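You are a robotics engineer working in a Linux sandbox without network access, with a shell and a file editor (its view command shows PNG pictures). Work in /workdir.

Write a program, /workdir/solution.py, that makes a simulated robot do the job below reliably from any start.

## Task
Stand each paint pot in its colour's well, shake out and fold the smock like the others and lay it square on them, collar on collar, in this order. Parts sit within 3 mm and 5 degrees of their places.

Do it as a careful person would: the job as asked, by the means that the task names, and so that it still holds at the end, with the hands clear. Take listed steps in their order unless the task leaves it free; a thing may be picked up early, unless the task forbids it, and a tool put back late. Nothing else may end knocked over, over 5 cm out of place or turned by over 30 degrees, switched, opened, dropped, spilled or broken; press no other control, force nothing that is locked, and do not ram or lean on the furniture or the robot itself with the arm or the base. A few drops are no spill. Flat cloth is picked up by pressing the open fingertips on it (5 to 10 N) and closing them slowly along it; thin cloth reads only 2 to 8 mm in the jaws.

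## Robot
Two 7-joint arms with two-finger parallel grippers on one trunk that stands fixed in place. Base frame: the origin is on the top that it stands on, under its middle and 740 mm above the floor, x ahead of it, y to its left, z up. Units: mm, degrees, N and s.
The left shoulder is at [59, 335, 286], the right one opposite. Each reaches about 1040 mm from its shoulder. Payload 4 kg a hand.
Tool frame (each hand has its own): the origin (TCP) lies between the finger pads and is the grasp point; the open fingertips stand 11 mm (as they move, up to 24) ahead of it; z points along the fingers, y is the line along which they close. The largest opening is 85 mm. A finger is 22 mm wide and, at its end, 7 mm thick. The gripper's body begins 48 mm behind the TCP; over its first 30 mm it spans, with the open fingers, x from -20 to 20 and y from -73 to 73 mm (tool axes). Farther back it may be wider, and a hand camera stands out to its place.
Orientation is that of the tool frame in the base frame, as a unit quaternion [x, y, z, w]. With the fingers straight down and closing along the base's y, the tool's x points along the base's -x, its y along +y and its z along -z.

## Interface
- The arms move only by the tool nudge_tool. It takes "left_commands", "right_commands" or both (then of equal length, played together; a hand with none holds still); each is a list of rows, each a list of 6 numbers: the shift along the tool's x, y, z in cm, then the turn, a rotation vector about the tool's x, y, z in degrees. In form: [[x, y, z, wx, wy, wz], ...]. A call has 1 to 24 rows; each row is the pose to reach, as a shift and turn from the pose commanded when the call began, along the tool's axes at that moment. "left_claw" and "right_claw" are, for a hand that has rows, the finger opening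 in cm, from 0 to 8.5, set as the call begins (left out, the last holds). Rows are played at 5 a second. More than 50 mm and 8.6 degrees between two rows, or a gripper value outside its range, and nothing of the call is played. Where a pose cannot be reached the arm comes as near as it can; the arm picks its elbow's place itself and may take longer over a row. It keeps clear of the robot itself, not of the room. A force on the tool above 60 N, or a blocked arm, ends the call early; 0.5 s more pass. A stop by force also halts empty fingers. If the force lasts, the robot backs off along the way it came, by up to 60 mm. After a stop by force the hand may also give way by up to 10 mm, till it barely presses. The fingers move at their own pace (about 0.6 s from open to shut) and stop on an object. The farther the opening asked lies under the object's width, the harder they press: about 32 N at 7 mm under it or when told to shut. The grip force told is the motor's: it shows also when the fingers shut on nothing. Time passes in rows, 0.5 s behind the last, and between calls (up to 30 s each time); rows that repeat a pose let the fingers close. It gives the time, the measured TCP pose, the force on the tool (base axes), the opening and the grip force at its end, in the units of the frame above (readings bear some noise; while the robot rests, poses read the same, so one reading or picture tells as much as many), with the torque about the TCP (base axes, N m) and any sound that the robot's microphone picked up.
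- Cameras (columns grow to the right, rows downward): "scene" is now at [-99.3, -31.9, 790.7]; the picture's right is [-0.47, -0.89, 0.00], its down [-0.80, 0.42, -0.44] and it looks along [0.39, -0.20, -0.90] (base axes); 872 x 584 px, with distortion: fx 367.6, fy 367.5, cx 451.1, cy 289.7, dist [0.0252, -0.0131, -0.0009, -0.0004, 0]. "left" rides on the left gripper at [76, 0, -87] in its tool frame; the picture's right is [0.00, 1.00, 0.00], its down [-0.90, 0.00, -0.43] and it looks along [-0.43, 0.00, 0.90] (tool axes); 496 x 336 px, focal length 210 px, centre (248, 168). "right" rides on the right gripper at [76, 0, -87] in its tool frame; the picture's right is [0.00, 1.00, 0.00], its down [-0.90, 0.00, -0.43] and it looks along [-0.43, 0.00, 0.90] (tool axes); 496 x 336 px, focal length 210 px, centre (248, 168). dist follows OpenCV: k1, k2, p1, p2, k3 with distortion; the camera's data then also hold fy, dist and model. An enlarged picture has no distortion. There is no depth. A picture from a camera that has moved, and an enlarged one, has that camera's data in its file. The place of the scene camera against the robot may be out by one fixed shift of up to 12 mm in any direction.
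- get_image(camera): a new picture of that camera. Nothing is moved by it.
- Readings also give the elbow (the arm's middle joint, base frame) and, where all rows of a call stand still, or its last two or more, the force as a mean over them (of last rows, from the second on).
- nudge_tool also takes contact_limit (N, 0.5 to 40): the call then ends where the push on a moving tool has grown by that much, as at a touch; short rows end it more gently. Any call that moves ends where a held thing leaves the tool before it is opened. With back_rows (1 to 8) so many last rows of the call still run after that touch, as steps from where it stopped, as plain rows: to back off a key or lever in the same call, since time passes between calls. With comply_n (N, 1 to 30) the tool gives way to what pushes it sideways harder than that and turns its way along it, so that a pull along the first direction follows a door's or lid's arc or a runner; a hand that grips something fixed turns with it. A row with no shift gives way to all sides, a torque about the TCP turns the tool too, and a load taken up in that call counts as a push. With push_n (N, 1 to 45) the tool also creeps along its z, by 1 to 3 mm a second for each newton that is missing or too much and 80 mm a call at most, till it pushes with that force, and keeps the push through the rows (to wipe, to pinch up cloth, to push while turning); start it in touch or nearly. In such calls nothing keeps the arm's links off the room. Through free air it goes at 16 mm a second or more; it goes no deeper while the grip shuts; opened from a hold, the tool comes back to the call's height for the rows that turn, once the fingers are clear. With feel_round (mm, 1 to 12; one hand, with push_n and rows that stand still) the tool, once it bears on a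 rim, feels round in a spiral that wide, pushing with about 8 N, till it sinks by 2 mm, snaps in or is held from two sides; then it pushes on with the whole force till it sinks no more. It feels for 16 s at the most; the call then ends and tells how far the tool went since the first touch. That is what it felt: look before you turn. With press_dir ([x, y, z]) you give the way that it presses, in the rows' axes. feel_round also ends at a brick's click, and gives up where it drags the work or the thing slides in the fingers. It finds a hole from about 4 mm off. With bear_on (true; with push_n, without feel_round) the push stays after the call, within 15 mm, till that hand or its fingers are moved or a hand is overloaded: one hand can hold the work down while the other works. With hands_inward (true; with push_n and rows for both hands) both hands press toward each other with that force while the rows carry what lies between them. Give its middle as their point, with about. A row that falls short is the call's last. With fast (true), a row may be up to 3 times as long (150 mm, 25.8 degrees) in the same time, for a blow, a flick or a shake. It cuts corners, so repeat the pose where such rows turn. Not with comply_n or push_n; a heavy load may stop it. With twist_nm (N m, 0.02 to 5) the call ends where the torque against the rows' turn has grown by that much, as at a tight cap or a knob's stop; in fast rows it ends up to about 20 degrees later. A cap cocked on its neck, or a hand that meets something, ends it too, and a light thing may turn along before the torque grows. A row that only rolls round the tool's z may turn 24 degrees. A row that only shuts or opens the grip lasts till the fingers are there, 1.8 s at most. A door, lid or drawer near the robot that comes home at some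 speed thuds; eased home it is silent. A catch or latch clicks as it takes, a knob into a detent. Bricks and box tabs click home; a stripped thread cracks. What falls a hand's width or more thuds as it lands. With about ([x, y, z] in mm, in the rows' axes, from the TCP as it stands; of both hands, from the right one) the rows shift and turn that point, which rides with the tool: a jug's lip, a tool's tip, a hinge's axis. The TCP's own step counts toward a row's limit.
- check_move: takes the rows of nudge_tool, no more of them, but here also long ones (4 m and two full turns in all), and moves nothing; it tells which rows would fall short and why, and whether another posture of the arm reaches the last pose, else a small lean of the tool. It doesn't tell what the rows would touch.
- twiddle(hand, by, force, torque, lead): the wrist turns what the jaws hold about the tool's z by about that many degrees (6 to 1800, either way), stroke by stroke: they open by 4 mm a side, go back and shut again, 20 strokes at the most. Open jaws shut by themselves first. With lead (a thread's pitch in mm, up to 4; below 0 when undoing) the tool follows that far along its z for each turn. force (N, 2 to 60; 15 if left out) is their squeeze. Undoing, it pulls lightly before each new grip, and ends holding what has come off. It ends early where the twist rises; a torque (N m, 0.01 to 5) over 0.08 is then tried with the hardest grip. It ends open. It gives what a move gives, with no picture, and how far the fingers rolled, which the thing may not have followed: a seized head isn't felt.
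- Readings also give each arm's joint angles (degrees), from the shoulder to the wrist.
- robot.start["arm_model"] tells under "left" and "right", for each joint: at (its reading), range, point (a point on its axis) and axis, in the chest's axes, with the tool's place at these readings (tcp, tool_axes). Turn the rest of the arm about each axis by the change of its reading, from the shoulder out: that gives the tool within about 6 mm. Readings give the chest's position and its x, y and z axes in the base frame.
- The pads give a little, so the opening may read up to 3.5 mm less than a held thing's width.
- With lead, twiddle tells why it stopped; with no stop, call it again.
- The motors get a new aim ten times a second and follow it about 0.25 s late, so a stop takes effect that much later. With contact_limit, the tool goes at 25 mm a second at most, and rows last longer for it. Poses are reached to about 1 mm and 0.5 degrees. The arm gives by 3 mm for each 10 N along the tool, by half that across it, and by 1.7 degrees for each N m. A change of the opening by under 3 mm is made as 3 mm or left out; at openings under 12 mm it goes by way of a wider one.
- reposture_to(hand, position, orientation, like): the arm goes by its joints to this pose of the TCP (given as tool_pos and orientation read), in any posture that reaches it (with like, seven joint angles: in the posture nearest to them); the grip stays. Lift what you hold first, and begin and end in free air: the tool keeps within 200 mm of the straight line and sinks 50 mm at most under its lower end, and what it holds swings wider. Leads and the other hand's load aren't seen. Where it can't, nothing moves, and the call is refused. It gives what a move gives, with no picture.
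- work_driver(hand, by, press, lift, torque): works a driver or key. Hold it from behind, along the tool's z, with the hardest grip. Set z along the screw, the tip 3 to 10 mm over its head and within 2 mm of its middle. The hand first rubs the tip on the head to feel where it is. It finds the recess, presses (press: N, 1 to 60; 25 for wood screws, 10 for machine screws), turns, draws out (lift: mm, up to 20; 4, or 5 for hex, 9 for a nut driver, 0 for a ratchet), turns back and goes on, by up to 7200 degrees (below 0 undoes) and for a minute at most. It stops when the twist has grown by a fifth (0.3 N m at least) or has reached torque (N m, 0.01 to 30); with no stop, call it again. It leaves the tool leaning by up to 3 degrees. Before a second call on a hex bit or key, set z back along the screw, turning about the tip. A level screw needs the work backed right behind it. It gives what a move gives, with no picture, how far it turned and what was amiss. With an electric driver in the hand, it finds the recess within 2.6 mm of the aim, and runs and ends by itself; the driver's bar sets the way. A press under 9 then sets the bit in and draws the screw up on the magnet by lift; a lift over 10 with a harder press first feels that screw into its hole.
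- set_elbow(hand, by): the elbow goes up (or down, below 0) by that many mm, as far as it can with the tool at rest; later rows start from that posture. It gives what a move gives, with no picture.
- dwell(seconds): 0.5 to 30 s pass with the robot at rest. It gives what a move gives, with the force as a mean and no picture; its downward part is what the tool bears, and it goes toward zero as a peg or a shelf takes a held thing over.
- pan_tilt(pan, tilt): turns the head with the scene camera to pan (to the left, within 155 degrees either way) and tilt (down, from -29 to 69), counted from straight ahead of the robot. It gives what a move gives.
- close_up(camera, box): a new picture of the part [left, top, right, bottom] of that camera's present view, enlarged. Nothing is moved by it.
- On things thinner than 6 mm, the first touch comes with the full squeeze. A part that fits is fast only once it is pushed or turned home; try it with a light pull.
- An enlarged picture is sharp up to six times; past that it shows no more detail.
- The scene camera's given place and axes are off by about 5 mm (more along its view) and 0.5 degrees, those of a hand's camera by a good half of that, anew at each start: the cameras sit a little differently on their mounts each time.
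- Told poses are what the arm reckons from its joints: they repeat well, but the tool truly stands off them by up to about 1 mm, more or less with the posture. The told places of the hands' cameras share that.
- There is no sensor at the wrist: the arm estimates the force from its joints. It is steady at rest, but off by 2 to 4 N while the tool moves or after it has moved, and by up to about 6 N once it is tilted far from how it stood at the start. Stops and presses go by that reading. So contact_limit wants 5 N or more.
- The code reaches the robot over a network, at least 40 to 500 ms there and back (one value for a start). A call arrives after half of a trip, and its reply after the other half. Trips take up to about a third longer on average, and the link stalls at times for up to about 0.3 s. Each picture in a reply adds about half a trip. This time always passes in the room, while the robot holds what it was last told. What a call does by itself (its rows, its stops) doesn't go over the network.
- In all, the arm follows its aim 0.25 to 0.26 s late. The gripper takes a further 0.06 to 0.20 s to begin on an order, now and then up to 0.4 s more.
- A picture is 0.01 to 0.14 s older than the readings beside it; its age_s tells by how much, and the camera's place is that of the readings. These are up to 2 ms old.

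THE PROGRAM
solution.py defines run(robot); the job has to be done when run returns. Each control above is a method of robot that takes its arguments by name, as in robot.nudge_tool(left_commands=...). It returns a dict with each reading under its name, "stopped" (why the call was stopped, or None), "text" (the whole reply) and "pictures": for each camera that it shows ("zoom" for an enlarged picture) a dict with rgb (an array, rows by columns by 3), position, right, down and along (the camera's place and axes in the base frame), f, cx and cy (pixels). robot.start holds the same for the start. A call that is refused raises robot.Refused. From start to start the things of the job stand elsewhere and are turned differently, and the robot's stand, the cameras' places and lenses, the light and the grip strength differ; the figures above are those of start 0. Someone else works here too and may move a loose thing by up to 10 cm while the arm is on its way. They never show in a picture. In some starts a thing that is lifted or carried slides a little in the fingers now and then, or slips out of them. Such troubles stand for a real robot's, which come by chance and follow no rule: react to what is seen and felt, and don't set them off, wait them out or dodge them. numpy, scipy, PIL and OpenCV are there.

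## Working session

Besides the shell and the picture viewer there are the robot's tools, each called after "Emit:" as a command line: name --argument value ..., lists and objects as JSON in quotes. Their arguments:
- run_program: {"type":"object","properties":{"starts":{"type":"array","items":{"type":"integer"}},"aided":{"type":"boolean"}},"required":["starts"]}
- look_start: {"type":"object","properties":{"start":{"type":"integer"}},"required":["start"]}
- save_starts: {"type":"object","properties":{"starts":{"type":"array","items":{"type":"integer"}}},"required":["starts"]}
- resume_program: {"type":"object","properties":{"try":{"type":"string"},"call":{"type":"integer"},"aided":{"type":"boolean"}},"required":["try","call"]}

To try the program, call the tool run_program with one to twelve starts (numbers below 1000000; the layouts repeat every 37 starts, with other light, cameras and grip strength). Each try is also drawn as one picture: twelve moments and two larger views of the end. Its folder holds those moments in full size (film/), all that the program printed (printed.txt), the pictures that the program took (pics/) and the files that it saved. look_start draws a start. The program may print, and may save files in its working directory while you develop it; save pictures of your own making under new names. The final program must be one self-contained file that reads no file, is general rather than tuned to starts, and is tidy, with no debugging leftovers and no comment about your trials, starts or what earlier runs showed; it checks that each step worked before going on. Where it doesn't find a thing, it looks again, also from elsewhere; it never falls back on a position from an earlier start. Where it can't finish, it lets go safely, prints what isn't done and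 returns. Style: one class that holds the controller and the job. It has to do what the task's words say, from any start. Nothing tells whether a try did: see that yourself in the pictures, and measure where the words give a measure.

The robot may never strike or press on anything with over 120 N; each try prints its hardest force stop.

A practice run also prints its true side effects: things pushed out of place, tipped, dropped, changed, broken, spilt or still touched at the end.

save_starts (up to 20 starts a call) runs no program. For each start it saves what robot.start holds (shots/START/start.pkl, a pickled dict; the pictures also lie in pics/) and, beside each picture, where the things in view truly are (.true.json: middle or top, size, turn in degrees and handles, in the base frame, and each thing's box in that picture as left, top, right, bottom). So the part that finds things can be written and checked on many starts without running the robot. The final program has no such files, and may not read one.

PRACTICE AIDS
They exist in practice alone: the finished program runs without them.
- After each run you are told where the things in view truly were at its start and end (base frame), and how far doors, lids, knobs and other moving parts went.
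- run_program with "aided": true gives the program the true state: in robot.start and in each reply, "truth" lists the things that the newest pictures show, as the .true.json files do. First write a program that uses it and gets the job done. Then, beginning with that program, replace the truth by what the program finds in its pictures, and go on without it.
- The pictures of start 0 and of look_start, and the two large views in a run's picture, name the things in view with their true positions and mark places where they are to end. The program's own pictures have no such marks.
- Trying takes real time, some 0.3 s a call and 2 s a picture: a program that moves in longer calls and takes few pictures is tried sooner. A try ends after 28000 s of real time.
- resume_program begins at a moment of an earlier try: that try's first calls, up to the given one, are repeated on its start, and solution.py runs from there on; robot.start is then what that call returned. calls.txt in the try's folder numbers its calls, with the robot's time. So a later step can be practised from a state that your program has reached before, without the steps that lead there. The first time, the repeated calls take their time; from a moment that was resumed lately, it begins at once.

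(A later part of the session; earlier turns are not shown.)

```bash
cd /workdir && cat src/b_core.py && cat dev/x6.py dev/full.py dev/build.py
```

```text
class Job:
    """The controller and the job."""

    def __init__(self, robot):
        self.robot = robot
        self.state = robot.start
        chest = np.array(self.state['chest position'])
        models = self.state['arm_model']
        self.shoulder = {h: chest + [*models[h]['point'][0][:2], models[h]['point'][1][2]] for h in HANDS}
        self.handed = {h: np.sign(models[h]['axis'][0][2]) for h in HANDS}
        self.table_colour = {}
        self.mount_error = {}
        self.scene_shift = np.zeros(3)
        self.last_hand, self.lid_width = 'right', 2 * LID_RADIUS
        self.forward = self.leftward = self.far = None
        self.left = -np.inf
        self.wells, self.pots, self.seated = {}, {}, set()
        self.pile = self.smock = None
        self.blocked, self.mistaken = [], []

    # ---------------------------------------------------------------- arms

    def call(self, control, **arguments):
        reply = getattr(self.robot, control)(**arguments)
        if 'left_tool_pos' in reply:
            self.state = reply
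        return reply

    def where(self, hand):
        frame = Rotation.from_quat(self.state[hand + '_orientation']).as_matrix()
        return pose_of(np.array(self.state[hand + '_tool_pos']) + TCP_TO_TIP * frame[:, 2], frame)

    def width(self, hand):
        return self.state[hand + '_grip_width']

    def posture(self, hand, p):
        """Elbow, wrist and the wrist's bend and roll at a pose, with the elbow at its highest."""
        fingers = axes(p)[:, 2]
        wrist = p[:3] - WRIST_TO_TIP * fingers
        span = wrist - self.shoulder[hand]
        length = np.clip(norm(span), UPPER_ARM - FOREARM + 1, UPPER_ARM + FOREARM - 1)
        corner = np.arccos((UPPER_ARM ** 2 + length ** 2 - FOREARM ** 2) / (2 * UPPER_ARM * length))
        rise = np.arctan2(span[2], norm(span[:2])) + corner
        elbow = self.shoulder[hand] + UPPER_ARM * np.r_[np.cos(rise) * heading(bearing(span)), np.sin(rise)]
        bend = np.degrees(np.arccos(np.clip(fingers @ (wrist - elbow) / norm(wrist - elbow), -1, 1)))
        return elbow, wrist, bend, wrap(p[3] - bearing(span))

    def slack(self, hand, p):
        """By how much a pose keeps inside each of the arm's limits."""
        _, wrist, bend, _ = self.posture(hand, p)
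        span = wrist - self.shoulder[hand]
        return np.array([norm(span) - 268, 705 - norm(span), norm(span[:2]) - 200, 3 * (111 - bend),
                         norm(wrist[:2] - self.shoulder[OTHER[hand]][:2]) - 200, norm(wrist[:2]) - 90])

    def in_reach(self, hand, p):
        return self.slack(hand, p).min() > 0

    def wall_room(self, p):
        """By how much the wrist keeps off the wall on the left; it needs more where the elbow is near the wall too."""
        wrist = p[:3] - WRIST_TO_TIP * axes(p)[:, 2]
        return self.left - wrist[:2] @ self.leftward - (210 if self.by_wall('left') else 130)

    def by_wall(self, hand):
        return self.left - self.shoulder[hand][:2] @ self.leftward < 175

    def gap(self, poses):
        """The least distance between the two arms, each taken as a chain of balls."""
        balls = []
        for hand, p in poses.items():
            joints = [self.shoulder[hand] * [1, 1, 0], self.shoulder[hand], *self.posture(hand, p)[:2], p[:3] - 150 * axes(p)[:, 2]]
            balls.append(np.vstack([np.linspace(joints[:-1], joints[1:], 9).reshape(-1, 3), p[:3] + HAND_BALLS[:, :3] @ axes(p).T]))
        radii = np.r_[np.full(36, ARM_RADIUS), HAND_BALLS[:, 3]]
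        return (norm(balls[0][:, None] - balls[1]) - radii[:, None] - radii).min()

    def feasible(self, poses):
        """The poses, leaned by as little as brings them in reach and keeps the arms apart."""
        poses = {h: self.reachable(h, p) for h, p in poses.items()}
        if len(poses) == 1 or self.gap(poses) > ARM_GAP - 3:
            return poses

        def leaned(leans):
            return {h: pose_of(p[:3], swing(lean) @ axes(p)) for (h, p), lean in zip(poses.items(), leans.reshape(2, 2))}

        def strain(leans):
            slack = [self.slack(h, p) - 4 for h, p in leaned(leans).items()]
            return np.r_[leans / 5, np.minimum(np.r_[self.gap(leaned(leans)) - ARM_GAP, np.ravel(slack)], 0)]

        return leaned(least_squares(strain, np.zeros(4), x_scale=10, max_nfev=20).x)

    def reachable(self, hand, p):
        """The pose, leaned off the wall and to or from the shoulder by as little as brings it in reach."""
        outward = heading(bearing(p[:2] - self.shoulder[hand][:2]))
        frame = swing(self.leftward * np.clip(np.degrees(-self.wall_room(p) / WRIST_TO_TIP), 0, 25)) @ axes(p)
        for angle in sorted(range(-50, 86, 2), key=abs):
            leaned = pose_of(p[:3], swing(outward * angle) @ frame)
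            if self.in_reach(hand, leaned):
                return leaned
        return p

    def between(self, hand, a, b, share):
        """A pose on the way from a to b; the wrist turns the way that stays inside its range."""
        roll = [self.posture(hand, p)[3] for p in (a, b)]
        swept = wrap((b[3] - roll[1]) - (a[3] - roll[0]))
        step = b - a
        step[3] = roll[1] - roll[0] + swept
        return a + share * step

    def rows(self, ways, step, turn):
        """Poses of equal number for the hands, through their waypoints, in steps that the arm takes."""
        path = [{h: self.where(h) for h in ways}]

        def steps(goals, slack):
            first, last = path[-1], self.feasible(goals)
            count = max(1, int(np.ceil(max(self.stride(first[h], last[h], step, turn) for h in ways) - slack)))
            return [{h: self.between(h, first[h], last[h], (i + 1) / count) for h in ways} for i in range(count)]

        for waypoints in zip(*ways.values()):
            for marks in steps(dict(zip(ways, waypoints)), 0):
                path += steps(marks, 0.05)
        return {h: [row[h] for row in path[1:]] for h in ways}

    @staticmethod
    def stride(a, b, step, turn):
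        first, second = axes(a), axes(b)
        shift = norm(b[:3] - a[:3] - TCP_TO_TIP * (second[:, 2] - first[:, 2]))
        angle = np.degrees(np.arccos(np.clip((np.trace(first.T @ second) - 1) / 2, -1, 1)))
        return max(shift / step, angle / turn)

    def play(self, paths, claws=None, **options):
        """Plays poses as rows; returns why the robot stopped, if it did."""
        for first in range(0, len(next(iter(paths.values()))), 24):
            arguments = dict(options)
            for hand, path in paths.items():
                here = self.where(hand)
                frame = axes(here)
                arguments[hand + '_commands'] = [
                    [*(frame.T @ (p[:3] - here[:3] - TCP_TO_TIP * (axes(p)[:, 2] - frame[:, 2])) / 10).tolist(),
                     *Rotation.from_matrix(frame.T @ axes(p)).as_rotvec(degrees=True).tolist()]
                    for p in path[first:first + 24]]
                if claws and hand in claws:
                    arguments[hand + '_claw'] = claws[hand] / 10
            try:
                stopped = self.call('nudge_tool', **arguments)['stopped']
            except self.robot.Refused as refusal:
                stopped = str(refusal)
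            if stopped:
                return stopped
        return None

    def move(self, ways, claws=None, step=44, turn=7.5, rest=0, **options):
        """Takes hands through waypoints; true if they arrive."""
        ways = {h: [w] if isinstance(w, np.ndarray) else w for h, w in ways.items()}
        paths = {h: path + path[-1:] * rest for h, path in self.rows(ways, step, turn).items()}
        if self.play(paths, claws, **options):
            return False
        return all(self.stride(self.where(h), path[-1], 12, 4) < 1 for h, path in paths.items())

    def grip(self, claws, rows=1, **options):
        arguments = {h + '_commands': [[0] * 6] * rows for h in claws}
        arguments.update({h + '_claw': width / 10 for h, width in claws.items() if width is not None})
        return self.call('nudge_tool', **arguments, **options)

    def raise_elbow(self, hand):
        """Brings back an elbow that has drifted to the side or behind the shoulder, or a wrist that has bent over."""
        here, joints = self.where(hand), self.state[hand + '_joint angles']
        drift = self.state[hand + '_elbow'] - self.posture(hand, here)[0]
        astray = joints[5] < 0 or joints[1] < 3 and here[2] > 300 or self.by_wall(hand) and drift[:2] @ self.leftward > 18
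        if astray and self.state[hand + '_gripper_force'] < 5:
            self.unwind(hand)
        elif norm(drift) > 90:
            try:
                self.call('set_elbow', hand=hand, by=250)
            except self.robot.Refused:
                pass

    def travel(self, hand, goal, claw=None, height=130):
        """Takes one hand to a pose, over the things on the table."""
        self.raise_elbow(hand)
        here = self.where(hand)
        way = [goal]
        if norm(goal[:2] - here[:2]) > 15 or abs(wrap(goal[3] - here[3])) > 15:
            way = [pose(p, height, p[3], p[4:]) for p in (here, goal) if p[2] < height - 5] + way
        return self.move({hand: way}, None if claw is None else {hand: claw})

    def rest_pose(self, hand):
        """Where a hand waits: high over the table, clear of the pots and of the wall on the left."""
        base = self.shoulder[hand][:2]
        middle = self.holder() @ self.leftward
        side = min(middle + 380, self.left - 150) if hand == 'left' else middle - 420
        offset = np.clip(side - base @ self.leftward, *((-60, 300) if hand == 'left' else (-300, 0)))
        point = base + self.spot(np.sqrt(420 ** 2 - offset ** 2), offset)
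        return pose(point, 330, bearing(point - base))

    def park(self, hand):
        goal = self.rest_pose(hand)
        if norm(self.where(hand)[:3] - goal[:3]) > 40 and (self.by_wall(hand) or not self.travel(hand, goal, 85)):
            self.unwind(hand)

    def unwind(self, hand):
        """Goes by the joints to the rest pose, with the elbow up and off the wall, and the wrist in mid range."""
        here, goal = self.where(hand), self.rest_pose(hand)
        if here[2] < 170:
            self.move({hand: pose(here, 180, here[3], here[4:])})
        elbow, _, bend, _ = self.posture(hand, goal)
        slope = np.degrees(np.arccos((elbow - self.shoulder[hand])[2] / UPPER_ARM))
        aside = 25 * self.by_wall(hand)
        joints = [self.handed[hand] * (goal[3] - aside), slope, aside, 180 - bend - slope, 0, bend, 0]
        try:
            self.call('reposture_to', hand=hand, position=(goal[:3] + [0, 0, TCP_TO_TIP]).tolist(),
                      orientation=Rotation.from_matrix(axes(goal)).as_quat().tolist(), like=list(map(float, joints)))
        except self.robot.Refused:
            self.move({hand: goal})

    # ---------------------------------------------------------------- cameras

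    def camera_pose(self, hand, point, height, yaw, pitch=0):
        """The pose that puts a hand's camera at this height over a point."""
        p = pose(point, height, yaw, heading(yaw) * pitch)
        for _ in range(3):
            p[:3] = np.r_[point, height] - axes(p) @ CAMERA_FROM_TIP
            p = self.reachable(hand, p)
        return p

    def view_pose(self, hand, point, height, yaw):
        """A pose whose camera, at this height, has a point in the middle of its free view, from as steeply as it can."""
        outward = heading(bearing(point[:2] - self.shoulder[hand][:2]))
        poses = []
        for angle in sorted(range(-30, 50, 2), key=abs):
            frame = swing(outward * angle) @ axes(pose(point, 0, yaw, heading(yaw) * 5))
            sight = frame @ [-0.16, 0, 1]
            poses.append(pose_of(point + sight / sight[2] * (height - point[2]) - frame @ CAMERA_FROM_TIP, frame))
        return next((p for p in poses if self.in_reach(hand, p)), poses[0])

    def corrected(self, picture, error):
        """A hand camera's picture with the error of its mount (shift, turn; camera axes) taken out."""
        frame = np.array([picture[k] for k in ('right', 'down', 'along')]).T
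        right, down, along = (frame @ Rotation.from_rotvec(error[3:], degrees=True).as_matrix()).T
        return dict(picture, position=picture['position'] + frame @ error[:3], right=right, down=down, along=along)

    def prepared(self, camera, picture, whole):
        """Adds a picture's colours as shares of the table's, which takes out the light and the cast."""
        rgb = cv2.GaussianBlur(picture['rgb'].astype(np.float32), (0, 0), 0.7)
        if whole:
            points = grid((200, -100), 900, 15)
            bare = norm(points - [150, -100]) < 450 if self.far is None else self.on_table(points, 20)
            seen = sample(dict(picture, tones=rgb), lifted(points, 0))[bare]
            r, g, b = seen.T
            seen = seen[(r < 1.14 * g) & (r > 0.75 * g) & (b > 0.68 * g) & (b < 1.1 * g) & (g > 70)]
            if len(seen) > 60 or camera not in self.table_colour:
                self.table_colour[camera] = np.median(seen if len(seen) else rgb.reshape(-1, 3), 0)
        picture = dict(picture, tones=rgb / self.table_colour[camera])
        if camera == 'scene':
            return dict(picture, position=picture['position'] + self.scene_shift)
        return self.corrected(picture, self.mount_error[camera]) if camera in self.mount_error else picture

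    def look(self, camera):
        picture = self.prepared(camera, self.call('get_image', camera=camera)['pictures'][camera], True)
        if camera != 'scene':
            picture['tones'][int(CLEAR_ROWS * len(picture['tones'])):] = np.nan
        return picture

    def enlarge(self, camera, picture, point, reach):
        """A close-up of what lies within reach of a point that the picture shows."""
        corners = project(picture, lifted(grid(point, reach, 2 * reach), point[2])).reshape(-1, 2)
        size = picture['tones'].shape[1::-1]
        low = np.clip(corners.min(0), 0, np.subtract(size, 24))
        box = [*low, *np.clip(corners.max(0), low + 24, size)]
        reply = self.call('close_up', camera=camera, box=[int(x) for x in box])
        return self.prepared(camera, reply['pictures']['zoom'], False)

    # ---------------------------------------------------------------- the table

    def on_table(self, points, margin=0):
        """Which plane points lie between the robot and the table's far edge."""
        ahead = points @ self.forward
        return (ahead > self.far - 760) & (ahead < self.far - margin)

    def spot(self, ahead, aside):
        """The plane point with these coordinates along the table's axes."""
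        return ahead * self.forward + aside * self.leftward

    def find_table(self, picture):
        """Finds the table's far edge and its axes; true if a long straight edge shows."""
        points = grid((200, -150), 1100, 4)
        tones = sample(picture, lifted(points, 0))
        top = np.any(blobs(tidy(coloured(tones, 'table'), 2, 4))[:2], 0)
        inside = cv2.erode(np.isfinite(tones[..., 0]).astype(np.uint8), disc(4)) > 0
        border = points[rim(top) & inside]
        best = 0
        for angle in np.arange(-60, 60, 0.25):
            counts, steps = np.histogram(border @ heading(angle), np.arange(250, 1000, 3))
            counts = np.convolve(counts, [1, 2, 1], 'same')
            if counts.max() > best:
                best, self.forward, self.far = counts.max(), heading(angle), steps[counts.argmax()] + 3.5
        self.leftward = across(self.forward)
        return best > 100

    def find_wall(self, picture):
        """Takes the wall on the left to stand where the table ends, as far as pictures have shown it."""
        points = grid((200, 100), 800, 4)
        bare = tidy(coloured(sample(picture, lifted(points, 0)), 'table'), 1, 6) & self.on_table(points, 30)
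        if bare.any():
            self.left = max(self.left, np.percentile(points[bare] @ self.leftward, 99.7))
class Lays(Traced):
    def lay_side(self, frame):
        left, right, depth = self.bench()
        rng = np.random.default_rng(int(self.state['t'] * 10))
        tilt, slack, more = rng.choice([-12, 0, 12, 24]), rng.choice([4, 16, 28]), rng.choice([20, 36, 52])
        lat = abs(local(self.where('right')[:2], frame)[0])
        rise = np.array([0, lat - 138 + tilt])
        self.note('variant', tilt, slack, more, round(lat))
        middle = np.clip(right + 251, left - 205, left - 183)
        held = self.shake_out(middle, rise, 370)
        if held:
            span, yaws = held[0] - slack, held[1]
            fold = max(-355, -depth)
            self.follow([self.carry(40, 230 + rise, span, middle, yaws), self.carry(-170, 200 + rise, span, middle, yaws),
                         self.carry(fold, 95 + 1.3 * rise, span, middle, yaws)], step=35)
            span = held[0] - 16
            landing = fold + 38 + rise + [more, -1.6 * tilt]
            self.follow([self.carry(fold, 48 + rise, span, middle, yaws, -5),
                         self.carry(landing - 15, 32 + (rise + [more, 0]) / 3, span, middle, yaws, -28),
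                         self.carry(landing, 18, span, middle, yaws, -35)], step=18)
            self.smock = self.spot(self.far + fold + 150, middle - 40)
        taut = bool(held) and held[0] > 349 and self.holds_cloth(*HANDS)
        self.put_down(self.forward)
        self.lays += 1
        return False
    lays = 0
    def memo(s):
        super().memo()
        if time.time() - s.t0 > 1500 or s.lays >= 8: raise Late()
class Late(Exception): pass
def run(robot):
    j = Lays(robot)
    j.survey()
    for h in HANDS: j.unwind(h)
    j.find_wall(j.look('left'))
    j.calibrate('right')
    j.look_for_pots()
    j.find_pile()
    try: j.fold_sides()
    except Late: print('enough')
ATTEMPTS = 2
class Late(Exception): pass
class Timed(Traced):
    def memo(s):
        if time.time() - s.t0 > 2900: raise Late()
        super().memo()
def run(robot):
    j = Timed(robot)
    try: j.run()
    except Late: print('LATE')
    log('TRUTH end', j.truth)
import sys, glob
src=''.join(open(f).read() for f in sorted(glob.glob('/workdir/src/*.py')))
open('/workdir/dev/job.py','w').write(src)
if len(sys.argv)>1:
    if sys.argv[1]=='final': open('/workdir/solution.py','w').write(src)
    else: open('/workdir/solution.py','w').write(src+'\n'+open('/workdir/dev/trace.py').read()+open('/workdir/dev/res.py').read()+'\n'+open(sys.argv[1]).read())
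```

```bash
cd /workdir && cat src/c_pots.py; cat src/z_note.py
```

```text
    # ---------------------------------------------------------------- finding pots and wells

    def find_wells(self, picture):
        """The rough middle of each coloured well that the picture shows in the beech holder."""
        points = grid((300, 0), 500, 2)
        tones = sample(picture, lifted(points, HOLDER_TOP))
        beech = (coloured(tones, 'beech') & self.on_table(points, 20)).astype(np.float32)
        near = cv2.filter2D(beech, -1, disc(45) / disc(45).sum())
        holder = norm(points - points.reshape(-1, 2)[near.argmax()]) < 130
        inner = np.pad(disc(12), 4).astype(np.float32)
        outer = disc(16) - np.pad(disc(13), 3).astype(np.float32)
        surround = cv2.filter2D(beech, -1, outer / outer.sum())
        wells = {}
        for colour in COLOURS:
            mask = tidy(coloured(tones, colour), 2, 1).astype(np.float32)
            score = (cv2.filter2D(mask, -1, inner / inner.sum() - outer / outer.sum()) + surround / 2) * holder
            if score.max() > 0.8:
                wells[colour] = points.reshape(-1, 2)[score.argmax()]
        return wells

    def find_pots(self, picture):
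        """The colour and rough middle of each thing outside the wells that may be a pot."""
        points = grid(self.holder(), 600, 2.5)
        tones = sample(picture, lifted(points, 28))
        free = self.on_table(points, -45)
        for well in self.wells.values():
            free &= norm(points - well) > RING_RADIUS + 7
        pots = []
        for colour in set(COLOURS) - self.seated:
            found = [points[b] for b in blobs(tidy(coloured(tones, colour) & free, 5, 3))]
            found = [p.mean(0) for p in found if 100 < len(p) < 620 and norm(p - p.mean(0)).max() < 52]
            pots += [(colour, p) for p in found if norm(p - [-30, 0]) > 115]
        return pots

    def follow_holder(self, picture):
        """Takes the wells from a picture, in case the holder has been moved, as far as they keep their pattern."""
        seen = self.find_wells(picture)
        seen = {c: p for c, p in seen.items()
                if sum(abs(norm(p - q) - norm(self.wells[c] - self.wells[d])) < 14 for d, q in seen.items()) > 2}
        if seen:
            shift = np.median([p - self.wells[c] for c, p in seen.items()], 0)
            self.wells = {c: seen.get(c, p + shift) for c, p in self.wells.items()}

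    def survey(self):
        """Finds the table and the wells with the head camera, turning it if need be; true if found."""
        for view in (None, (0, 60), (-30, 55), (25, 55)):
            if view:
                self.call('pan_tilt', pan=view[0], tilt=view[1])
            picture = self.look('scene')
            if self.find_table(picture):
                self.wells = self.find_wells(picture)
                if len(self.wells) == len(COLOURS):
                    self.find_wall(picture)
                    return True
        return False

    def holder(self):
        return np.mean(list(self.wells.values()), 0)

    def off_holder(self, points):
        return outside(points, np.r_[self.holder() + 6 * self.forward, bearing(self.forward)], HOLDER)

    def ring(self, picture, colour, guess):
        """The middle of a well's ring in a close view, or None."""
        centre, clearness = fit_circle(picture, np.r_[guess, HOLDER_TOP], 8, [HOLE_RADIUS, RING_RADIUS])
        inside = coloured(sample(picture, lifted(grid(centre, 16, 2), HOLDER_TOP)), colour)
        self.note('ring', colour, centre, round(clearness, 2), inside.mean().round(2))
        return centre[:2] if clearness > 0.4 and inside.mean() > 0.25 else None

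    def calibrate(self, hand):
        """Finds how a hand's camera sits on its mount, and the wells, from three views of the holder."""
        self.park(OTHER[hand])
        rough = self.holder()
        outward = bearing(rough - self.shoulder[hand][:2])
        sightings = []
        for turn, height in ((-75, 280), (0, 400), (75, 280), (0, 250)):
            self.travel(hand, self.view_pose(hand, np.r_[self.holder(), HOLDER_TOP], height, outward + turn), 85)
            picture = self.look(hand)
            self.wells.update(self.find_wells(picture))
            picture = self.enlarge(hand, picture, np.r_[self.holder(), HOLDER_TOP], 100)
            rings = {colour: self.ring(picture, colour, well) for colour, well in self.wells.items()}
            sightings += [(picture, COLOURS.index(colour), project(picture, np.r_[centre, HOLDER_TOP]))
                          for colour, centre in rings.items() if centre is not None]

        def misfit(unknown):
            wells = lifted(unknown[6:].reshape(-1, 2), HOLDER_TOP)
            off = [(project(self.corrected(picture, unknown[:6]), wells[index]) - pixel) / picture['f'] * 260
                   for picture, index, pixel in sightings]
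            return np.concatenate(off + [unknown[:3] / 30, unknown[3:6] / 3])

        if len(sightings) < 10 or len({index for _, index, _ in sightings}) < len(COLOURS):
            return False
        fit = least_squares(misfit, np.r_[np.zeros(6), np.ravel([self.wells[c] for c in COLOURS])],
                            loss='cauchy', f_scale=0.5)
        self.wells = dict(zip(COLOURS, fit.x[6:].reshape(-1, 2)))
        if not self.mount_error:
            self.scene_shift = np.r_[self.holder() - rough, 0]
            self.far += self.scene_shift[:2] @ self.forward
        self.mount_error[hand] = fit.x[:6]
        self.note('calibrate', hand, len(sightings), fit.x, np.abs(fit.fun[:-6]).max(), self.scene_shift)
        return True

    def hover(self, hand, point, yaw=None, carrying=False):
        """Brings a hand's camera straight over a point, facing a way that keeps the point in view."""
        outward = bearing(point - self.shoulder[hand][:2])
        yaws = [outward + turn for turn in (0, 50, -50, 90, -90, 130, -130)]
        if yaw is not None:
            yaws.insert(0, yaw)
        poses = [self.camera_pose(hand, point, 215, angle, 5) for angle in yaws]
        poses = [p for p in poses if p[4:] @ heading(p[3]) > 0 and norm(p[:2]) > 125] or poses
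        self.travel(hand, min(poses, key=lambda p: max(norm(p[4:]), 12)), None if carrying else 85, CARRY_HEIGHT)
        return self.look(hand)

    def measure_pot(self, hand, colour):
        """A pot's middle and, if it lies, the heading of its lid; None if it isn't where it was seen."""
        guess = self.pots[colour]
        for _ in range(4):
            picture = self.hover(hand, guess)
            points = grid(guess, 150, 1.5)
            mask = coloured(sample(picture, lifted(points, 35)), colour) & self.on_table(points, -45)
            mask &= norm(points - self.wells[colour]) > RING_RADIUS + 4
            found = [points[b] for b in blobs(tidy(tidy(mask, 1, 3), 7, 5))]
            found = [p.mean(0) for p in found if 200 < len(p) < 2200]
            guess = min(found, key=lambda p: norm(p - guess), default=guess)
            if norm(guess - picture['position'][:2]) < 13:
                zoom = self.enlarge(hand, picture, np.r_[guess, 35], 45)
                lid, roundness = fit_circle(zoom, np.r_[guess, POT_HEIGHT + 5], 8 if found else 18, [LID_RADIUS], True)
                barrel, straightness = fit_lying_pot(zoom, guess)
                self.note('pot', colour, lid, round(roundness, 2), barrel, round(straightness, 2))
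                body = barrel[:3] if roundness < straightness else lid
                if max(roundness, straightness) < 0.5 or not painted(sample(zoom, lifted(grid(body, 13, 1), body[2])), colour):
                    return None
                around = sample(zoom, lifted(grid(guess, 32, 4), 0))
                on_wood = coloured(around, 'wood').sum() > coloured(around, 'table').sum() and self.on_table(guess, 40)
                if roundness < straightness:
                    support = HOLDER_TOP - 3 if self.off_holder(barrel[:2]) < 0 else BOARD_TOP * on_wood
                    return np.r_[barrel[:2], LID_RADIUS + support], barrel[3]
                foot = min((0, BOARD_TOP, HOLDER_TOP)[int(on_wood):], key=lambda z: abs(z + POT_HEIGHT - lid[2]))
                return (np.r_[lid[:2], foot + POT_HEIGHT / 2], None) if lid[2] > HOLDER_TOP + 5 else None
        return None

    # ---------------------------------------------------------------- moving pots

    def room(self, p, opening, colour):
        """How far the hand at a pose stays from the mast and from all pots but one."""
        points = hand_points(p, opening)
        others = [self.wells[c] if c in self.seated else self.pots.get(c) for c in COLOURS if c != colour]
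        gaps = [np.maximum(norm(points[:, :2] - other) - LID_RADIUS, points[:, 2] - 58).min()
                for other in others if other is not None]
        return min(gaps + [norm(points[:, :2]).min() - 75])

    def best_pose(self, hand, colour, point, pitch, yaws, opening):
        """Of the poses with the pads on a point, the one with most room and least twist, and its cost."""
        best, parked = (np.inf, None), {OTHER[hand]: self.rest_pose(OTHER[hand])}
        for yaw in yaws:
            p = pose(point, point[2], yaw, heading(yaw) * pitch)
            p[:3] += PAD_TO_TIP * axes(p)[:, 2]
            roll = abs(self.posture(hand, p)[3])
            if roll < 150 and self.wall_room(p) > 0 and all(self.in_reach(hand, p + [0, 0, z, 0, 0, 0]) for z in (0, 70)):
                cost = roll / 30 + 3 * max(0, 9 - self.room(p, opening, colour))
                cost += self.by_wall(hand) * max(0, 90 - self.wall_room(p)) / 6
                cost += max(0, 2 * ARM_GAP - self.gap({hand: p, **parked})) / 2
                cost += sum(60 for h, q in self.blocked if h == hand and self.stride(p, q, 30, 22) < 1)
                best = min(best, (cost, p), key=lambda option: option[0])
        return best

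    def free_spots(self, colour):
        """Bare places on the table, with room to turn a pot, that both arms reach."""
        spots = grid(self.holder(), 420, 35).reshape(-1, 2)
        beside = abs((spots - self.holder()) @ self.leftward)
        good = self.on_table(spots, 135) & (beside > 210) & (beside < 360) & (norm(spots) > 270)
        good &= (spots - self.holder()) @ self.forward > -60
        for other in set(self.pots) - self.seated - {colour}:
            good &= norm(spots - self.pots[other]) > 160
        return sorted(spots[good], key=lambda spot: norm(spot - [330, 0]))[:4]

    @staticmethod
    def righting_grip(middle, lid):
        """Pad point, pitch and yaws of the slanted grip from which a lying pot can be turned upright."""
        return np.r_[middle[:2] + 12 * heading(lid), LID_RADIUS + 3], -35, [lid]

    def routes(self, hand, colour, middle, lid):
        """Ways to bring a pot nearer to its well: cost, pick and place pose, width, and whether it is the well."""
        around = np.arange(0, 360, 15)
        spots = self.free_spots(colour)
        pitches = (0, 10, -10, 20, -20, 30)
        legs = []
        if lid is None:
            for pitch in pitches:
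                pick = (middle + [0, 0, PAD_HEIGHT - POT_HEIGHT / 2], pitch, around, 38)
                legs.append((0, pick, (np.r_[self.wells[colour], WELL_FLOOR + PAD_HEIGHT], pitch, around), True))
                legs += [(40, pick, (np.r_[spot, PAD_HEIGHT], pitch, around), False) for spot in spots[:1]]
        else:
            for spot in spots[:2]:
                fit = np.array([self.best_pose(hand, colour, *self.righting_grip(spot, a), 48)[0] < 9 for a in around])
                headings = around[fit & np.roll(fit, 1) & np.roll(fit, -1)]
                for pitch, turn in itertools.product(pitches, (0, 90, 180, 270)):
                    height = LID_RADIUS + 5 + abs(pitch) / 6
                    width = POT_HEIGHT if turn % 180 else 37
                    pick = (middle + [0, 0, height - LID_RADIUS], pitch, [lid + turn], width)
                    legs.append((width, pick, (np.r_[spot, height], pitch, headings + turn), False))
            if middle[2] < LID_RADIUS + 1 and norm(middle[:2] - self.holder()) > 190:
                pick = (*self.righting_grip(middle, lid), 38)
                legs += [(0, pick, (np.r_[spot, POT_HEIGHT / 2 + 12], 55, around), False) for spot in spots]
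        for cost, (pads, pitch, yaws, width), place, home in legs:
            first = self.best_pose(hand, colour, pads, pitch, yaws, width + 10)
            second = self.best_pose(hand, colour, *place, width + 8)
            yield cost + abs(pitch) / 3 + first[0] + second[0], first[1], second[1], width, home

    def way_up(self, hand, colour, pick, width):
        """Poses that lift a pot; near the table's edge it is first drawn in, where there is room, so it can't fall off."""
        start = pick + [0, 0, 12, 0, 0, 0]
        short = 150 - (self.far - pick[:2] @ self.forward)
        others = np.reshape([point for c, point in self.pots.items() if c != colour] + list(self.wells.values()), (-1, 1, 2))
        way = [start]
        for share, turn in itertools.product((1, 0.6), (0, 25, -25, 50, -50)):
            path = np.linspace(start, start + np.r_[share * short * (np.tan(np.radians(turn)) * self.leftward - self.forward), 10, 0, 0, 0], 8)
            if short > 10 and norm(path[1:, :2] - others).min() > 55 and all(
                    self.room(p, width, colour) > 3 and self.in_reach(hand, p) for p in path[1:]):
                way.append(path[-1])
                break
        return way + [pose(way[-1], CARRY_HEIGHT, pick[3], pick[4:])]

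    def take_pot(self, hand, colour, pick, width):
        """Grips a pot and lifts it; true if it is in the fingers."""
        back = -axes(pick)[:, 2]
        above = pick + np.r_[back * 45, 0, 0, 0]
        if not (self.travel(hand, above, width + 12, CARRY_HEIGHT) and self.move({hand: pick}, step=12)):
            self.blocked.append((hand, pick))
            return False
        self.grip({hand: width - 9}, 2)
        return (abs(self.width(hand) - width) < 5 and self.move({hand: self.way_up(hand, colour, pick, width)}, step=25)
                and abs(self.width(hand) - width) < 5)

    def holds_pot(self, hand):
        return self.width(hand) > 32

    def lower(self, hand, place, gap):
        """Lowers a held pot, slowly over the last gap, till it bears; true if the arm gets there."""
        above = place + [0, 0, gap, 0, 0, 0]
        if self.travel(hand, above + [0, 0, 15, 0, 0, 0], height=CARRY_HEIGHT) and self.move({hand: above}, step=8, rest=1):
            self.move({hand: place - [0, 0, 6, 0, 0, 0]}, step=3, contact_limit=6)
            return True
        if self.holds_pot(hand):
            self.blocked.append((hand, place))
        return False

    def let_go(self, hand, opening):
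        """Opens the fingers a little and draws them back along their own axis."""
        here = self.where(hand)
        self.grip({hand: opening}, 2)
        clear = here - np.r_[axes(here)[:, 2] * 40, 0, 0, 0]
        self.move({hand: [clear, pose(clear, max(clear[2], CARRY_HEIGHT), clear[3], clear[4:])]}, step=30)

    def aim_pot(self, hand, colour, place, slack):
        """The place pose set right by a look at the well and at the held pot; None if the pot has slid."""
        picture = self.hover(hand, self.wells[colour], place[3], True)
        if not self.holds_pot(hand):
            return None
        rough = self.find_wells(picture).get(colour, self.wells[colour])
        centre = self.ring(self.enlarge(hand, picture, np.r_[rough, HOLDER_TOP], 35), colour, rough)
        if centre is None:
            return None
        self.wells = {c: well + centre - self.wells[colour] for c, well in self.wells.items()}
        here = self.where(hand)
        upright = axes(place) @ axes(here).T
        frame = upright.T @ Rotation.from_euler('z', place[3], degrees=True).as_matrix()
        foot = here[:3] - PAD_TO_TIP * axes(here)[:, 2] - PAD_HEIGHT * frame[:, 2]
        shift, clearness = fit_held_pot(self.enlarge(hand, picture, foot + [0, 0, 25], 35), foot, frame)
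        self.note('held', colour, shift, round(clearness, 2))
        if clearness > 0.45:
            if norm(shift) > slack:
                return None
            foot = foot + frame[:, ::2] @ shift
        return np.r_[np.r_[centre, WELL_FLOOR] - upright @ (foot - here[:3]), place[3:]]

    def seat_pot(self, hand, colour, place, slack):
        """Lowers the held pot into its well, feeling for it if it meets the rim; true once it is in."""
        goal = self.aim_pot(hand, colour, place, slack)
        depth = HOLDER_TOP - WELL_FLOOR
        if goal is None or not self.lower(hand, goal, depth + 4):
            return False
        if self.where(hand)[2] - goal[2] > depth - 2.5 and self.holds_pot(hand):
            self.note('rim', colour, self.where(hand) - goal)
            self.grip({hand: None}, 2, push_n=7, feel_round=3, press_dir=(-axes(goal)[2]).tolist())
        self.note('seat', colour, self.where(hand) - goal)
        self.wells[colour] = self.wells[colour] + (self.where(hand) - goal)[:2]
        return self.holds_pot(hand) and self.where(hand)[2] - goal[2] < depth - 2.5

    def spare_place(self, hand, colour, pick, tip_over):
        """The pose that sets the held pot down on a free spot, upright or else so slanted that it comes to lie."""
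        pitch = pick[4:] @ heading(pick[3])
        height, pitch = (33, max(pitch, 0) + 62) if tip_over else (PAD_HEIGHT, pitch)
        options = [self.best_pose(hand, colour, np.r_[spot, height], pitch, np.arange(0, 360, 15), 50)
                   for spot in self.free_spots(colour)]
        cost, place = min(options, key=lambda option: option[0], default=(np.inf, None))
        return pick if cost == np.inf else place

    def stands_in_well(self, hand, colour):
        """Looks for a plain, level lid from two slants, which tell a pot in the well from one that leans or is on the rim."""
        top = np.r_[self.wells[colour], WELL_FLOOR + POT_HEIGHT]
        yaw = bearing(top[:2] - self.shoulder[hand][:2])
        seen = False
        for side in (1, -1):
            view = self.view_pose(hand, top + np.r_[65 * side * heading(yaw + 90), 0], 250, yaw)
            self.travel(hand, view, 85, CARRY_HEIGHT)
            zoom = self.enlarge(hand, self.look(hand), top, 40)
            lid, roundness = fit_circle(zoom, top, 4, [LID_RADIUS], True)
            tones = np.nan_to_num(sample(zoom, lifted(grid(lid, 14, 1), lid[2]))[disc(14) > 0])
            patchy = np.ptp(np.percentile(tones, [2, 98], axis=0), axis=0).max() / (tones.mean(0).max() + 0.5)
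            self.note('seated', colour, lid - top, round(roundness, 2), round(patchy, 2))
            if patchy > 0.45 or not painted(tones, colour):
                return False
            seen |= (roundness > 0.5 and patchy < (0.3 if colour == 'black' else 0.19)
                     and norm(lid[:2] - top[:2]) < 7 and abs(lid[2] - top[2]) < 6)
        return seen

    def check_wells(self, colours):
        """Counts those of these pots as seated that stand in their wells, and gives the others."""
        self.follow_holder(self.overlook(self.holder()))
        for colour in colours:
            if self.stands_in_well('right', colour):
                self.seated.add(colour)
            else:
                self.seated.discard(colour)
        return [colour for colour in colours if colour not in self.seated]

    def look_for_pots(self):
        """Parks both hands and looks for the pots, with the head and then from above with the hands."""
        def doubt(colour, point):
            return sum(c == colour and norm(point - p) < 30 for c, p in self.mistaken)

        def missing():
            return [c for c in COLOURS if c not in self.seated and all(doubt(*pot) for pot in seen if pot[0] == c)]

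        for hand in HANDS:
            self.park(hand)
        seen = self.find_pots(self.look('scene'))
        for hand, ahead, aside in (('left', 120, 200), ('right', 120, -200), ('right', -60, -60)):
            if missing():
                point = self.holder() + self.spot(ahead, aside)
                self.travel(hand, self.view_pose(hand, np.r_[point, 0], 520, bearing(self.forward)), 85)
                seen += self.find_pots(self.look(hand))
                self.park(hand)
        if missing():
            seen += [(colour, self.wells[colour]) for colour in self.check_wells(missing())]
        seen.sort(key=lambda pot: (doubt(*pot), norm(pot[1] - self.pots.get(pot[0], self.holder()))), reverse=True)
        self.pots = {colour: point for colour, point in seen if colour not in self.seated}

    def advance_pot(self, colour, earlier_moves):
        """Takes a pot one move nearer to its well; false if it has to be looked for again."""
        def cheapest(hand, middle, lid):
            route = min(self.routes(hand, colour, middle, lid), key=lambda r: r[0], default=(np.inf,))
            return (route[0] + 4 * (hand != self.last_hand), hand) + route[1:]

        hand = min(cheapest(h, np.r_[self.pots[colour], 27], None) for h in HANDS)[1]
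        for _ in HANDS:
            self.park(OTHER[hand])
            found = self.measure_pot(hand, colour)
            if not found:
                self.mistaken.append((colour, self.pots[colour]))
                return False
            self.last_hand, self.pots[colour] = hand, found[0][:2]
            cost, hand, *route = min(cheapest(h, *found) for h in HANDS)
            if hand == self.last_hand:
                break
        self.note('route', colour, cost, hand, route)
        if cost == np.inf or hand != self.last_hand:
            return False
        pick, place, width, home = route
        if not self.take_pot(hand, colour, pick, width):
            if self.holds_pot(hand):
                self.lower(hand, pick, 5)
            self.let_go(hand, width + 12)
            return False
        if found[1] is None:
            self.lid_width = max(self.lid_width, self.width(hand))
        upside_down = found[1] is None and self.width(hand) < self.lid_width - 1.6
        if home and not upside_down and self.seat_pot(hand, colour, place, 4 + earlier_moves):
            self.let_go(hand, 46)
            if self.stands_in_well(hand, colour):
                self.seated.add(colour)
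                del self.pots[colour]
            return colour in self.seated
        if home or upside_down:
            place = self.spare_place(hand, colour, pick, upside_down)
        down = any(self.holds_pot(hand) and self.lower(hand, p, 18) for p in (place, pick, pick))
        arrived, here = down and self.holds_pot(hand), self.where(hand)
        self.pots[colour] = (here[:3] - PAD_TO_TIP * axes(here)[:, 2])[:2]
        self.let_go(hand, width + 14)
        return arrived

    def stand_pots(self):
        """Stands every pot in its well; true if all are there."""
        self.look_for_pots()
        moves = dict.fromkeys(COLOURS, 0)
        while waiting := [c for c in self.pots if moves[c] < 10]:
            colour = min(waiting, key=lambda c: (not 0 < moves[c] < 5, norm(self.pots[c] - self.holder())))
            if not self.advance_pot(colour, moves[colour]):
                self.look_for_pots()
            moves[colour] += 1
        return len(self.seated) == len(COLOURS)

    def note(self, *things):
        pass

    def keep(self, *things, **more):
        pass

    def memo(self):
        pass
```

```bash
cd /workdir && for d in runs/043_start* runs/041_start*; do echo "== $d"; grep -E "NOTE (folded|overhang)" $d/log.txt | cut -c1-170; done
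```

```text
== runs/043_start0
== runs/043_start1
== runs/043_start12
NOTE folded [469.   -8.7 -91.5] [173.1 431. ] neck 11 bulge 5 fill 0.97
NOTE folded [453.7  96.7 -91.1] [175.7 208.4] neck -7 bulge 2 fill 0.94
NOTE folded [454.1  96.9 -91.6] [174.8 208.5] neck -6 bulge 3 fill 0.94
NOTE overhang [ -4.7 -11.1  13.7   4.1] neck [-18.  91.] 4.6 [-5.3 -5.  -3.  -5.  -3.9]
== runs/043_start13
NOTE folded [371.1 -57.2 -90.3] [185.1 431.9] neck 5 bulge 5 fill 0.97
NOTE folded [361.   32.4 -89.2] [186.  210.9] neck 3 bulge 2 fill 0.95
NOTE folded [359.9  34.2 -88.5] [185.6 211.6] neck 5 bulge 3 fill 0.95
NOTE overhang [ 4.4  6.7  7.6 -1.7] neck [-18. 125.] 4.0 [-11.4  -8.   -3.   -3.  -10.8]
== runs/043_start18
NOTE folded [ 470.1 -211.7  -91.1] [172.3 437. ] neck 4 bulge 8 fill 0.97
NOTE folded [469.4  97.5 -93.1] [172.8 208.5] neck -4 bulge 2 fill 0.96
NOTE folded [471.2  99.2 -93.1] [172.5 211.1] neck -14 bulge 3 fill 0.95
NOTE overhang [-3.1 -8.9  9.1  4.9] neck [-16.  99.] 5.3 [ -9.9  -5.   -5.  -13.   -8.6]
== runs/043_start22
== runs/043_start30
NOTE folded [369.  -11.3 -90.9] [174.2 437.2] neck 5 bulge 9 fill 0.97
NOTE folded [357.1  33.7 -93.6] [175.3 205.7] neck -1 bulge 3 fill 0.97
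NOTE folded [357.3  32.2 -93.7] [175.2 205.9] neck -0 bulge 3 fill 0.96
NOTE overhang [  3.7 -10.7   8.3   6.7] neck [-16.  93.] 5.6 [-10.7  -5.   -5.   -7.   -8. ]
== runs/043_start33
NOTE folded [ 357.8 -240.7  -89.1] [175.3 432.4] neck 7 bulge 10 fill 0.96
NOTE folded [364.9  20.7 -86.7] [186.1 219.9] neck 13 bulge 4 fill 0.91
NOTE folded [365.   21.6 -86.5] [186.  222.4] neck 15 bulge 4 fill 0.90
NOTE overhang [19.4  4.7 25.6  0.3] neck [ 46. 109.] 6.1 [  6.6   1.   25.  -19.   -6.8]
== runs/043_start34
NOTE folded [ 471.8 -208.5  -90.6] [174.5 431.5] neck 4 bulge 12 fill 0.97
NOTE folded [469.4  95.5 -89.6] [181.6 204.4] neck 0 bulge 2 fill 0.96
NOTE folded [467.9  94.  -88.7] [182.6 205.4] neck 2 bulge 4 fill 0.95
NOTE overhang [10.6 -9.1 13.4 -0.9] neck [ -2. 103.] 3.3 [ -5.6  -5.  -19.  -17.   -9.4]
== runs/043_start36
NOTE folded [ 418.  -155.7  -90.6] [170.9 431.7] neck 13 bulge 7 fill 0.96
NOTE folded [412.9  65.4 -89.6] [175.9 213.4] neck 7 bulge 8 fill 0.95
NOTE folded [412.8  64.1 -89.4] [177.8 210.7] neck 9 bulge 9 fill 0.96
NOTE overhang [15.3  6.2  2.7 -7.2] neck [-16. 123.] 5.8 [ -3.7   7.   -5.   -5.  -10.6]
== runs/043_start6
NOTE folded [392.1 131.4 -46.7] [178.6 430.4] neck 11 bulge 9 fill 0.97
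NOTE folded [385.9 130.4 -41.2] [190.1 217. ] neck -3 bulge 2 fill 0.94
NOTE folded [385.8 130.3 -41.3] [189.7 219.1] neck -3 bulge 4 fill 0.93
NOTE overhang [16.9 -0.5 14.7 11.2] neck [ 10. 111.] 5.8 [ -2.1  -2.5 -11.  -17.   -8.1]
== runs/043_start7
NOTE folded [469.8  45.2 -92. ] [180.9 425.2] neck -0 bulge 7 fill 0.96
NOTE folded [470.1  48.9 -91.9] [180.1 430.2] neck 0 bulge 7 fill 0.95
NOTE folded [452.2 109.4 -95.8] [184.  223.3] neck -1 bulge 3 fill 0.94
NOTE folded [450.  108.5 -94.8] [184.3 220.7] neck 0 bulge 4 fill 0.94
NOTE overhang [ 1.7  9.3 13.3  1.7] neck [-16. 121.] 6.0 [-5.7 -5.  -5.  -7.  -9.3]
== runs/041_start1
NOTE folded [ 475.8 -116.   -93.7] [178.6 427.3] neck -12 bulge 4 fill 0.97
NOTE folded [455.  108.4 -91.1] [187.5 215.2] neck -18 bulge 1 fill 0.95
NOTE folded [454.  110.1 -90. ] [187.5 219. ] neck -19 bulge -1 fill 0.93
NOTE overhang [ 5.1 -7.3  9.9  6.3] bulge 3
== runs/041_start11
NOTE folded [ 371.5 -124.4  -90. ] [175. 435.] neck -3 bulge 3 fill 0.96
NOTE folded [366.   34.  -91.4] [173.7 209.4] neck 6 bulge 4 fill 0.97
NOTE folded [366.1  35.  -91.4] [174.  211.7] neck 6 bulge 3 fill 0.95
NOTE overhang [-5.5  3.7  5.5 -1.7] bulge 6
== runs/041_start19
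NOTE folded [ 449.2 -129.3  -89.2] [179.1 430.1] neck -5 bulge 2 fill 0.99
NOTE folded [454.9 105.9 -88.5] [182.8 217.9] neck 1 bulge 5 fill 0.95
NOTE folded [452.4 103.8 -87.9] [185.9 216.4] neck 0 bulge 2 fill 0.95
NOTE overhang [ 7.9 -7.9  9.7  3.5] bulge 4
== runs/041_start20
NOTE folded [356.8  33.3 -90. ] [165.6 432. ] neck -6 bulge 3 fill 0.99
NOTE folded [356.8  36.6 -90. ] [168.8 219. ] neck -1 bulge -0 fill 0.95
NOTE folded [357.   36.1 -90. ] [168.8 219. ] neck 1 bulge -0 fill 0.95
NOTE overhang [ -8.  -12.6  20.   44.6] bulge 24
NOTE folded [358.5  41.7 -90. ] [175. 426.] neck -9 bulge 5 fill 0.99
NOTE folded [365.   28.9 -90. ] [184.4 207. ] neck -5 bulge 2 fill 0.97
NOTE folded [364.7  27.8 -90. ] [187.5 207. ] neck -6 bulge 2 fill 0.96
NOTE overhang [20.  -1.2 13.  -2.8] bulge 9
== runs/041_start22
NOTE folded [ 368.3 -198.9  -90. ] [181.2 438. ] neck -2 bulge 2 fill 0.97
NOTE folded [372.5  34.3 -90. ] [184.4 213. ] neck 3 bulge 2 fill 0.97
NOTE folded [374.   35.6 -90. ] [184.4 213. ] neck 5 bulge 2 fill 0.97
NOTE overhang [ 9.4  8.3 23.6 -6.3] bulge 6
== runs/041_start24
NOTE folded [399.7 103.9 -42.9] [178.2 432.3] neck -8 bulge 2 fill 0.97
NOTE folded [384.8 122.6 -42.6] [190.6 206.1] neck -9 bulge 8 fill 0.96
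NOTE folded [383.5 123.3 -42.6] [190.3 206.1] neck -9 bulge 9 fill 0.96
NOTE overhang [-0.8  8.6 17.5 -0.1] bulge 8
== runs/041_start28
NOTE folded [411.6 106.8 -45.5] [181.6 428.2] neck -5 bulge 2 fill 0.97
NOTE folded [384.3 123.7 -46.3] [185.6 202.5] neck 2 bulge 5 fill 0.96
NOTE folded [384.6 125.8 -47.5] [186.1 203.3] neck 0 bulge 6 fill 0.96
NOTE overhang [ 12.1 -10.5   4.6   4.2] bulge 2
== runs/041_start34
NOTE folded [ 455.6 -220.6  -87.8] [174.9 429.1] neck -22 bulge 3 fill 0.97
NOTE folded [457.   96.2 -90. ] [193.8 219. ] neck -1 bulge 5 fill 0.91
NOTE folded [457.1  95.4 -90. ] [193.7 216. ] neck -2 bulge 5 fill 0.92
NOTE overhang [-0.2 -1.4  9.2  9.4] bulge 6
== runs/041_start4
NOTE folded [ 418.  -168.4  -90. ] [178.1 438. ] neck 4 bulge 2 fill 0.97
NOTE folded [421.2  70.  -90. ] [181.2 213. ] neck 8 bulge -1 fill 0.95
NOTE folded [422.1  70.5 -90. ] [181.2 213. ] neck 9 bulge -1 fill 0.95
NOTE overhang [ 7.8  3.4 16.2  1.6] bulge 9
== runs/041_start6
NOTE folded [387.9 112.4 -43.3] [182.1 439.4] neck -8 bulge 6 fill 0.96
== runs/041_start8
NOTE folded [ 370.8 -226.3  -90. ] [181.2 438. ] neck -1 bulge 2 fill 0.97
NOTE folded [371.2  27.2 -90. ] [184.4 219. ] neck 9 bulge 2 fill 0.93
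NOTE folded [372.1  27.5 -90. ] [184.4 219. ] neck 9 bulge 2 fill 0.94
NOTE overhang [ 5.9 -9.5 12.1  8.5] bulge 6
== runs/041_start9
NOTE folded [464.1  83.3 -89.1] [175.9 433.1] neck -13 bulge 1 fill 0.97
NOTE folded [459.6  99.9 -90. ] [175. 204.] neck -4 bulge 3 fill 0.98
NOTE folded [460.5  98.7 -90. ] [175. 204.] neck -3 bulge 3 fill 0.98
NOTE overhang [-2.5  3.5  2.5  1.5] bulge 6
```

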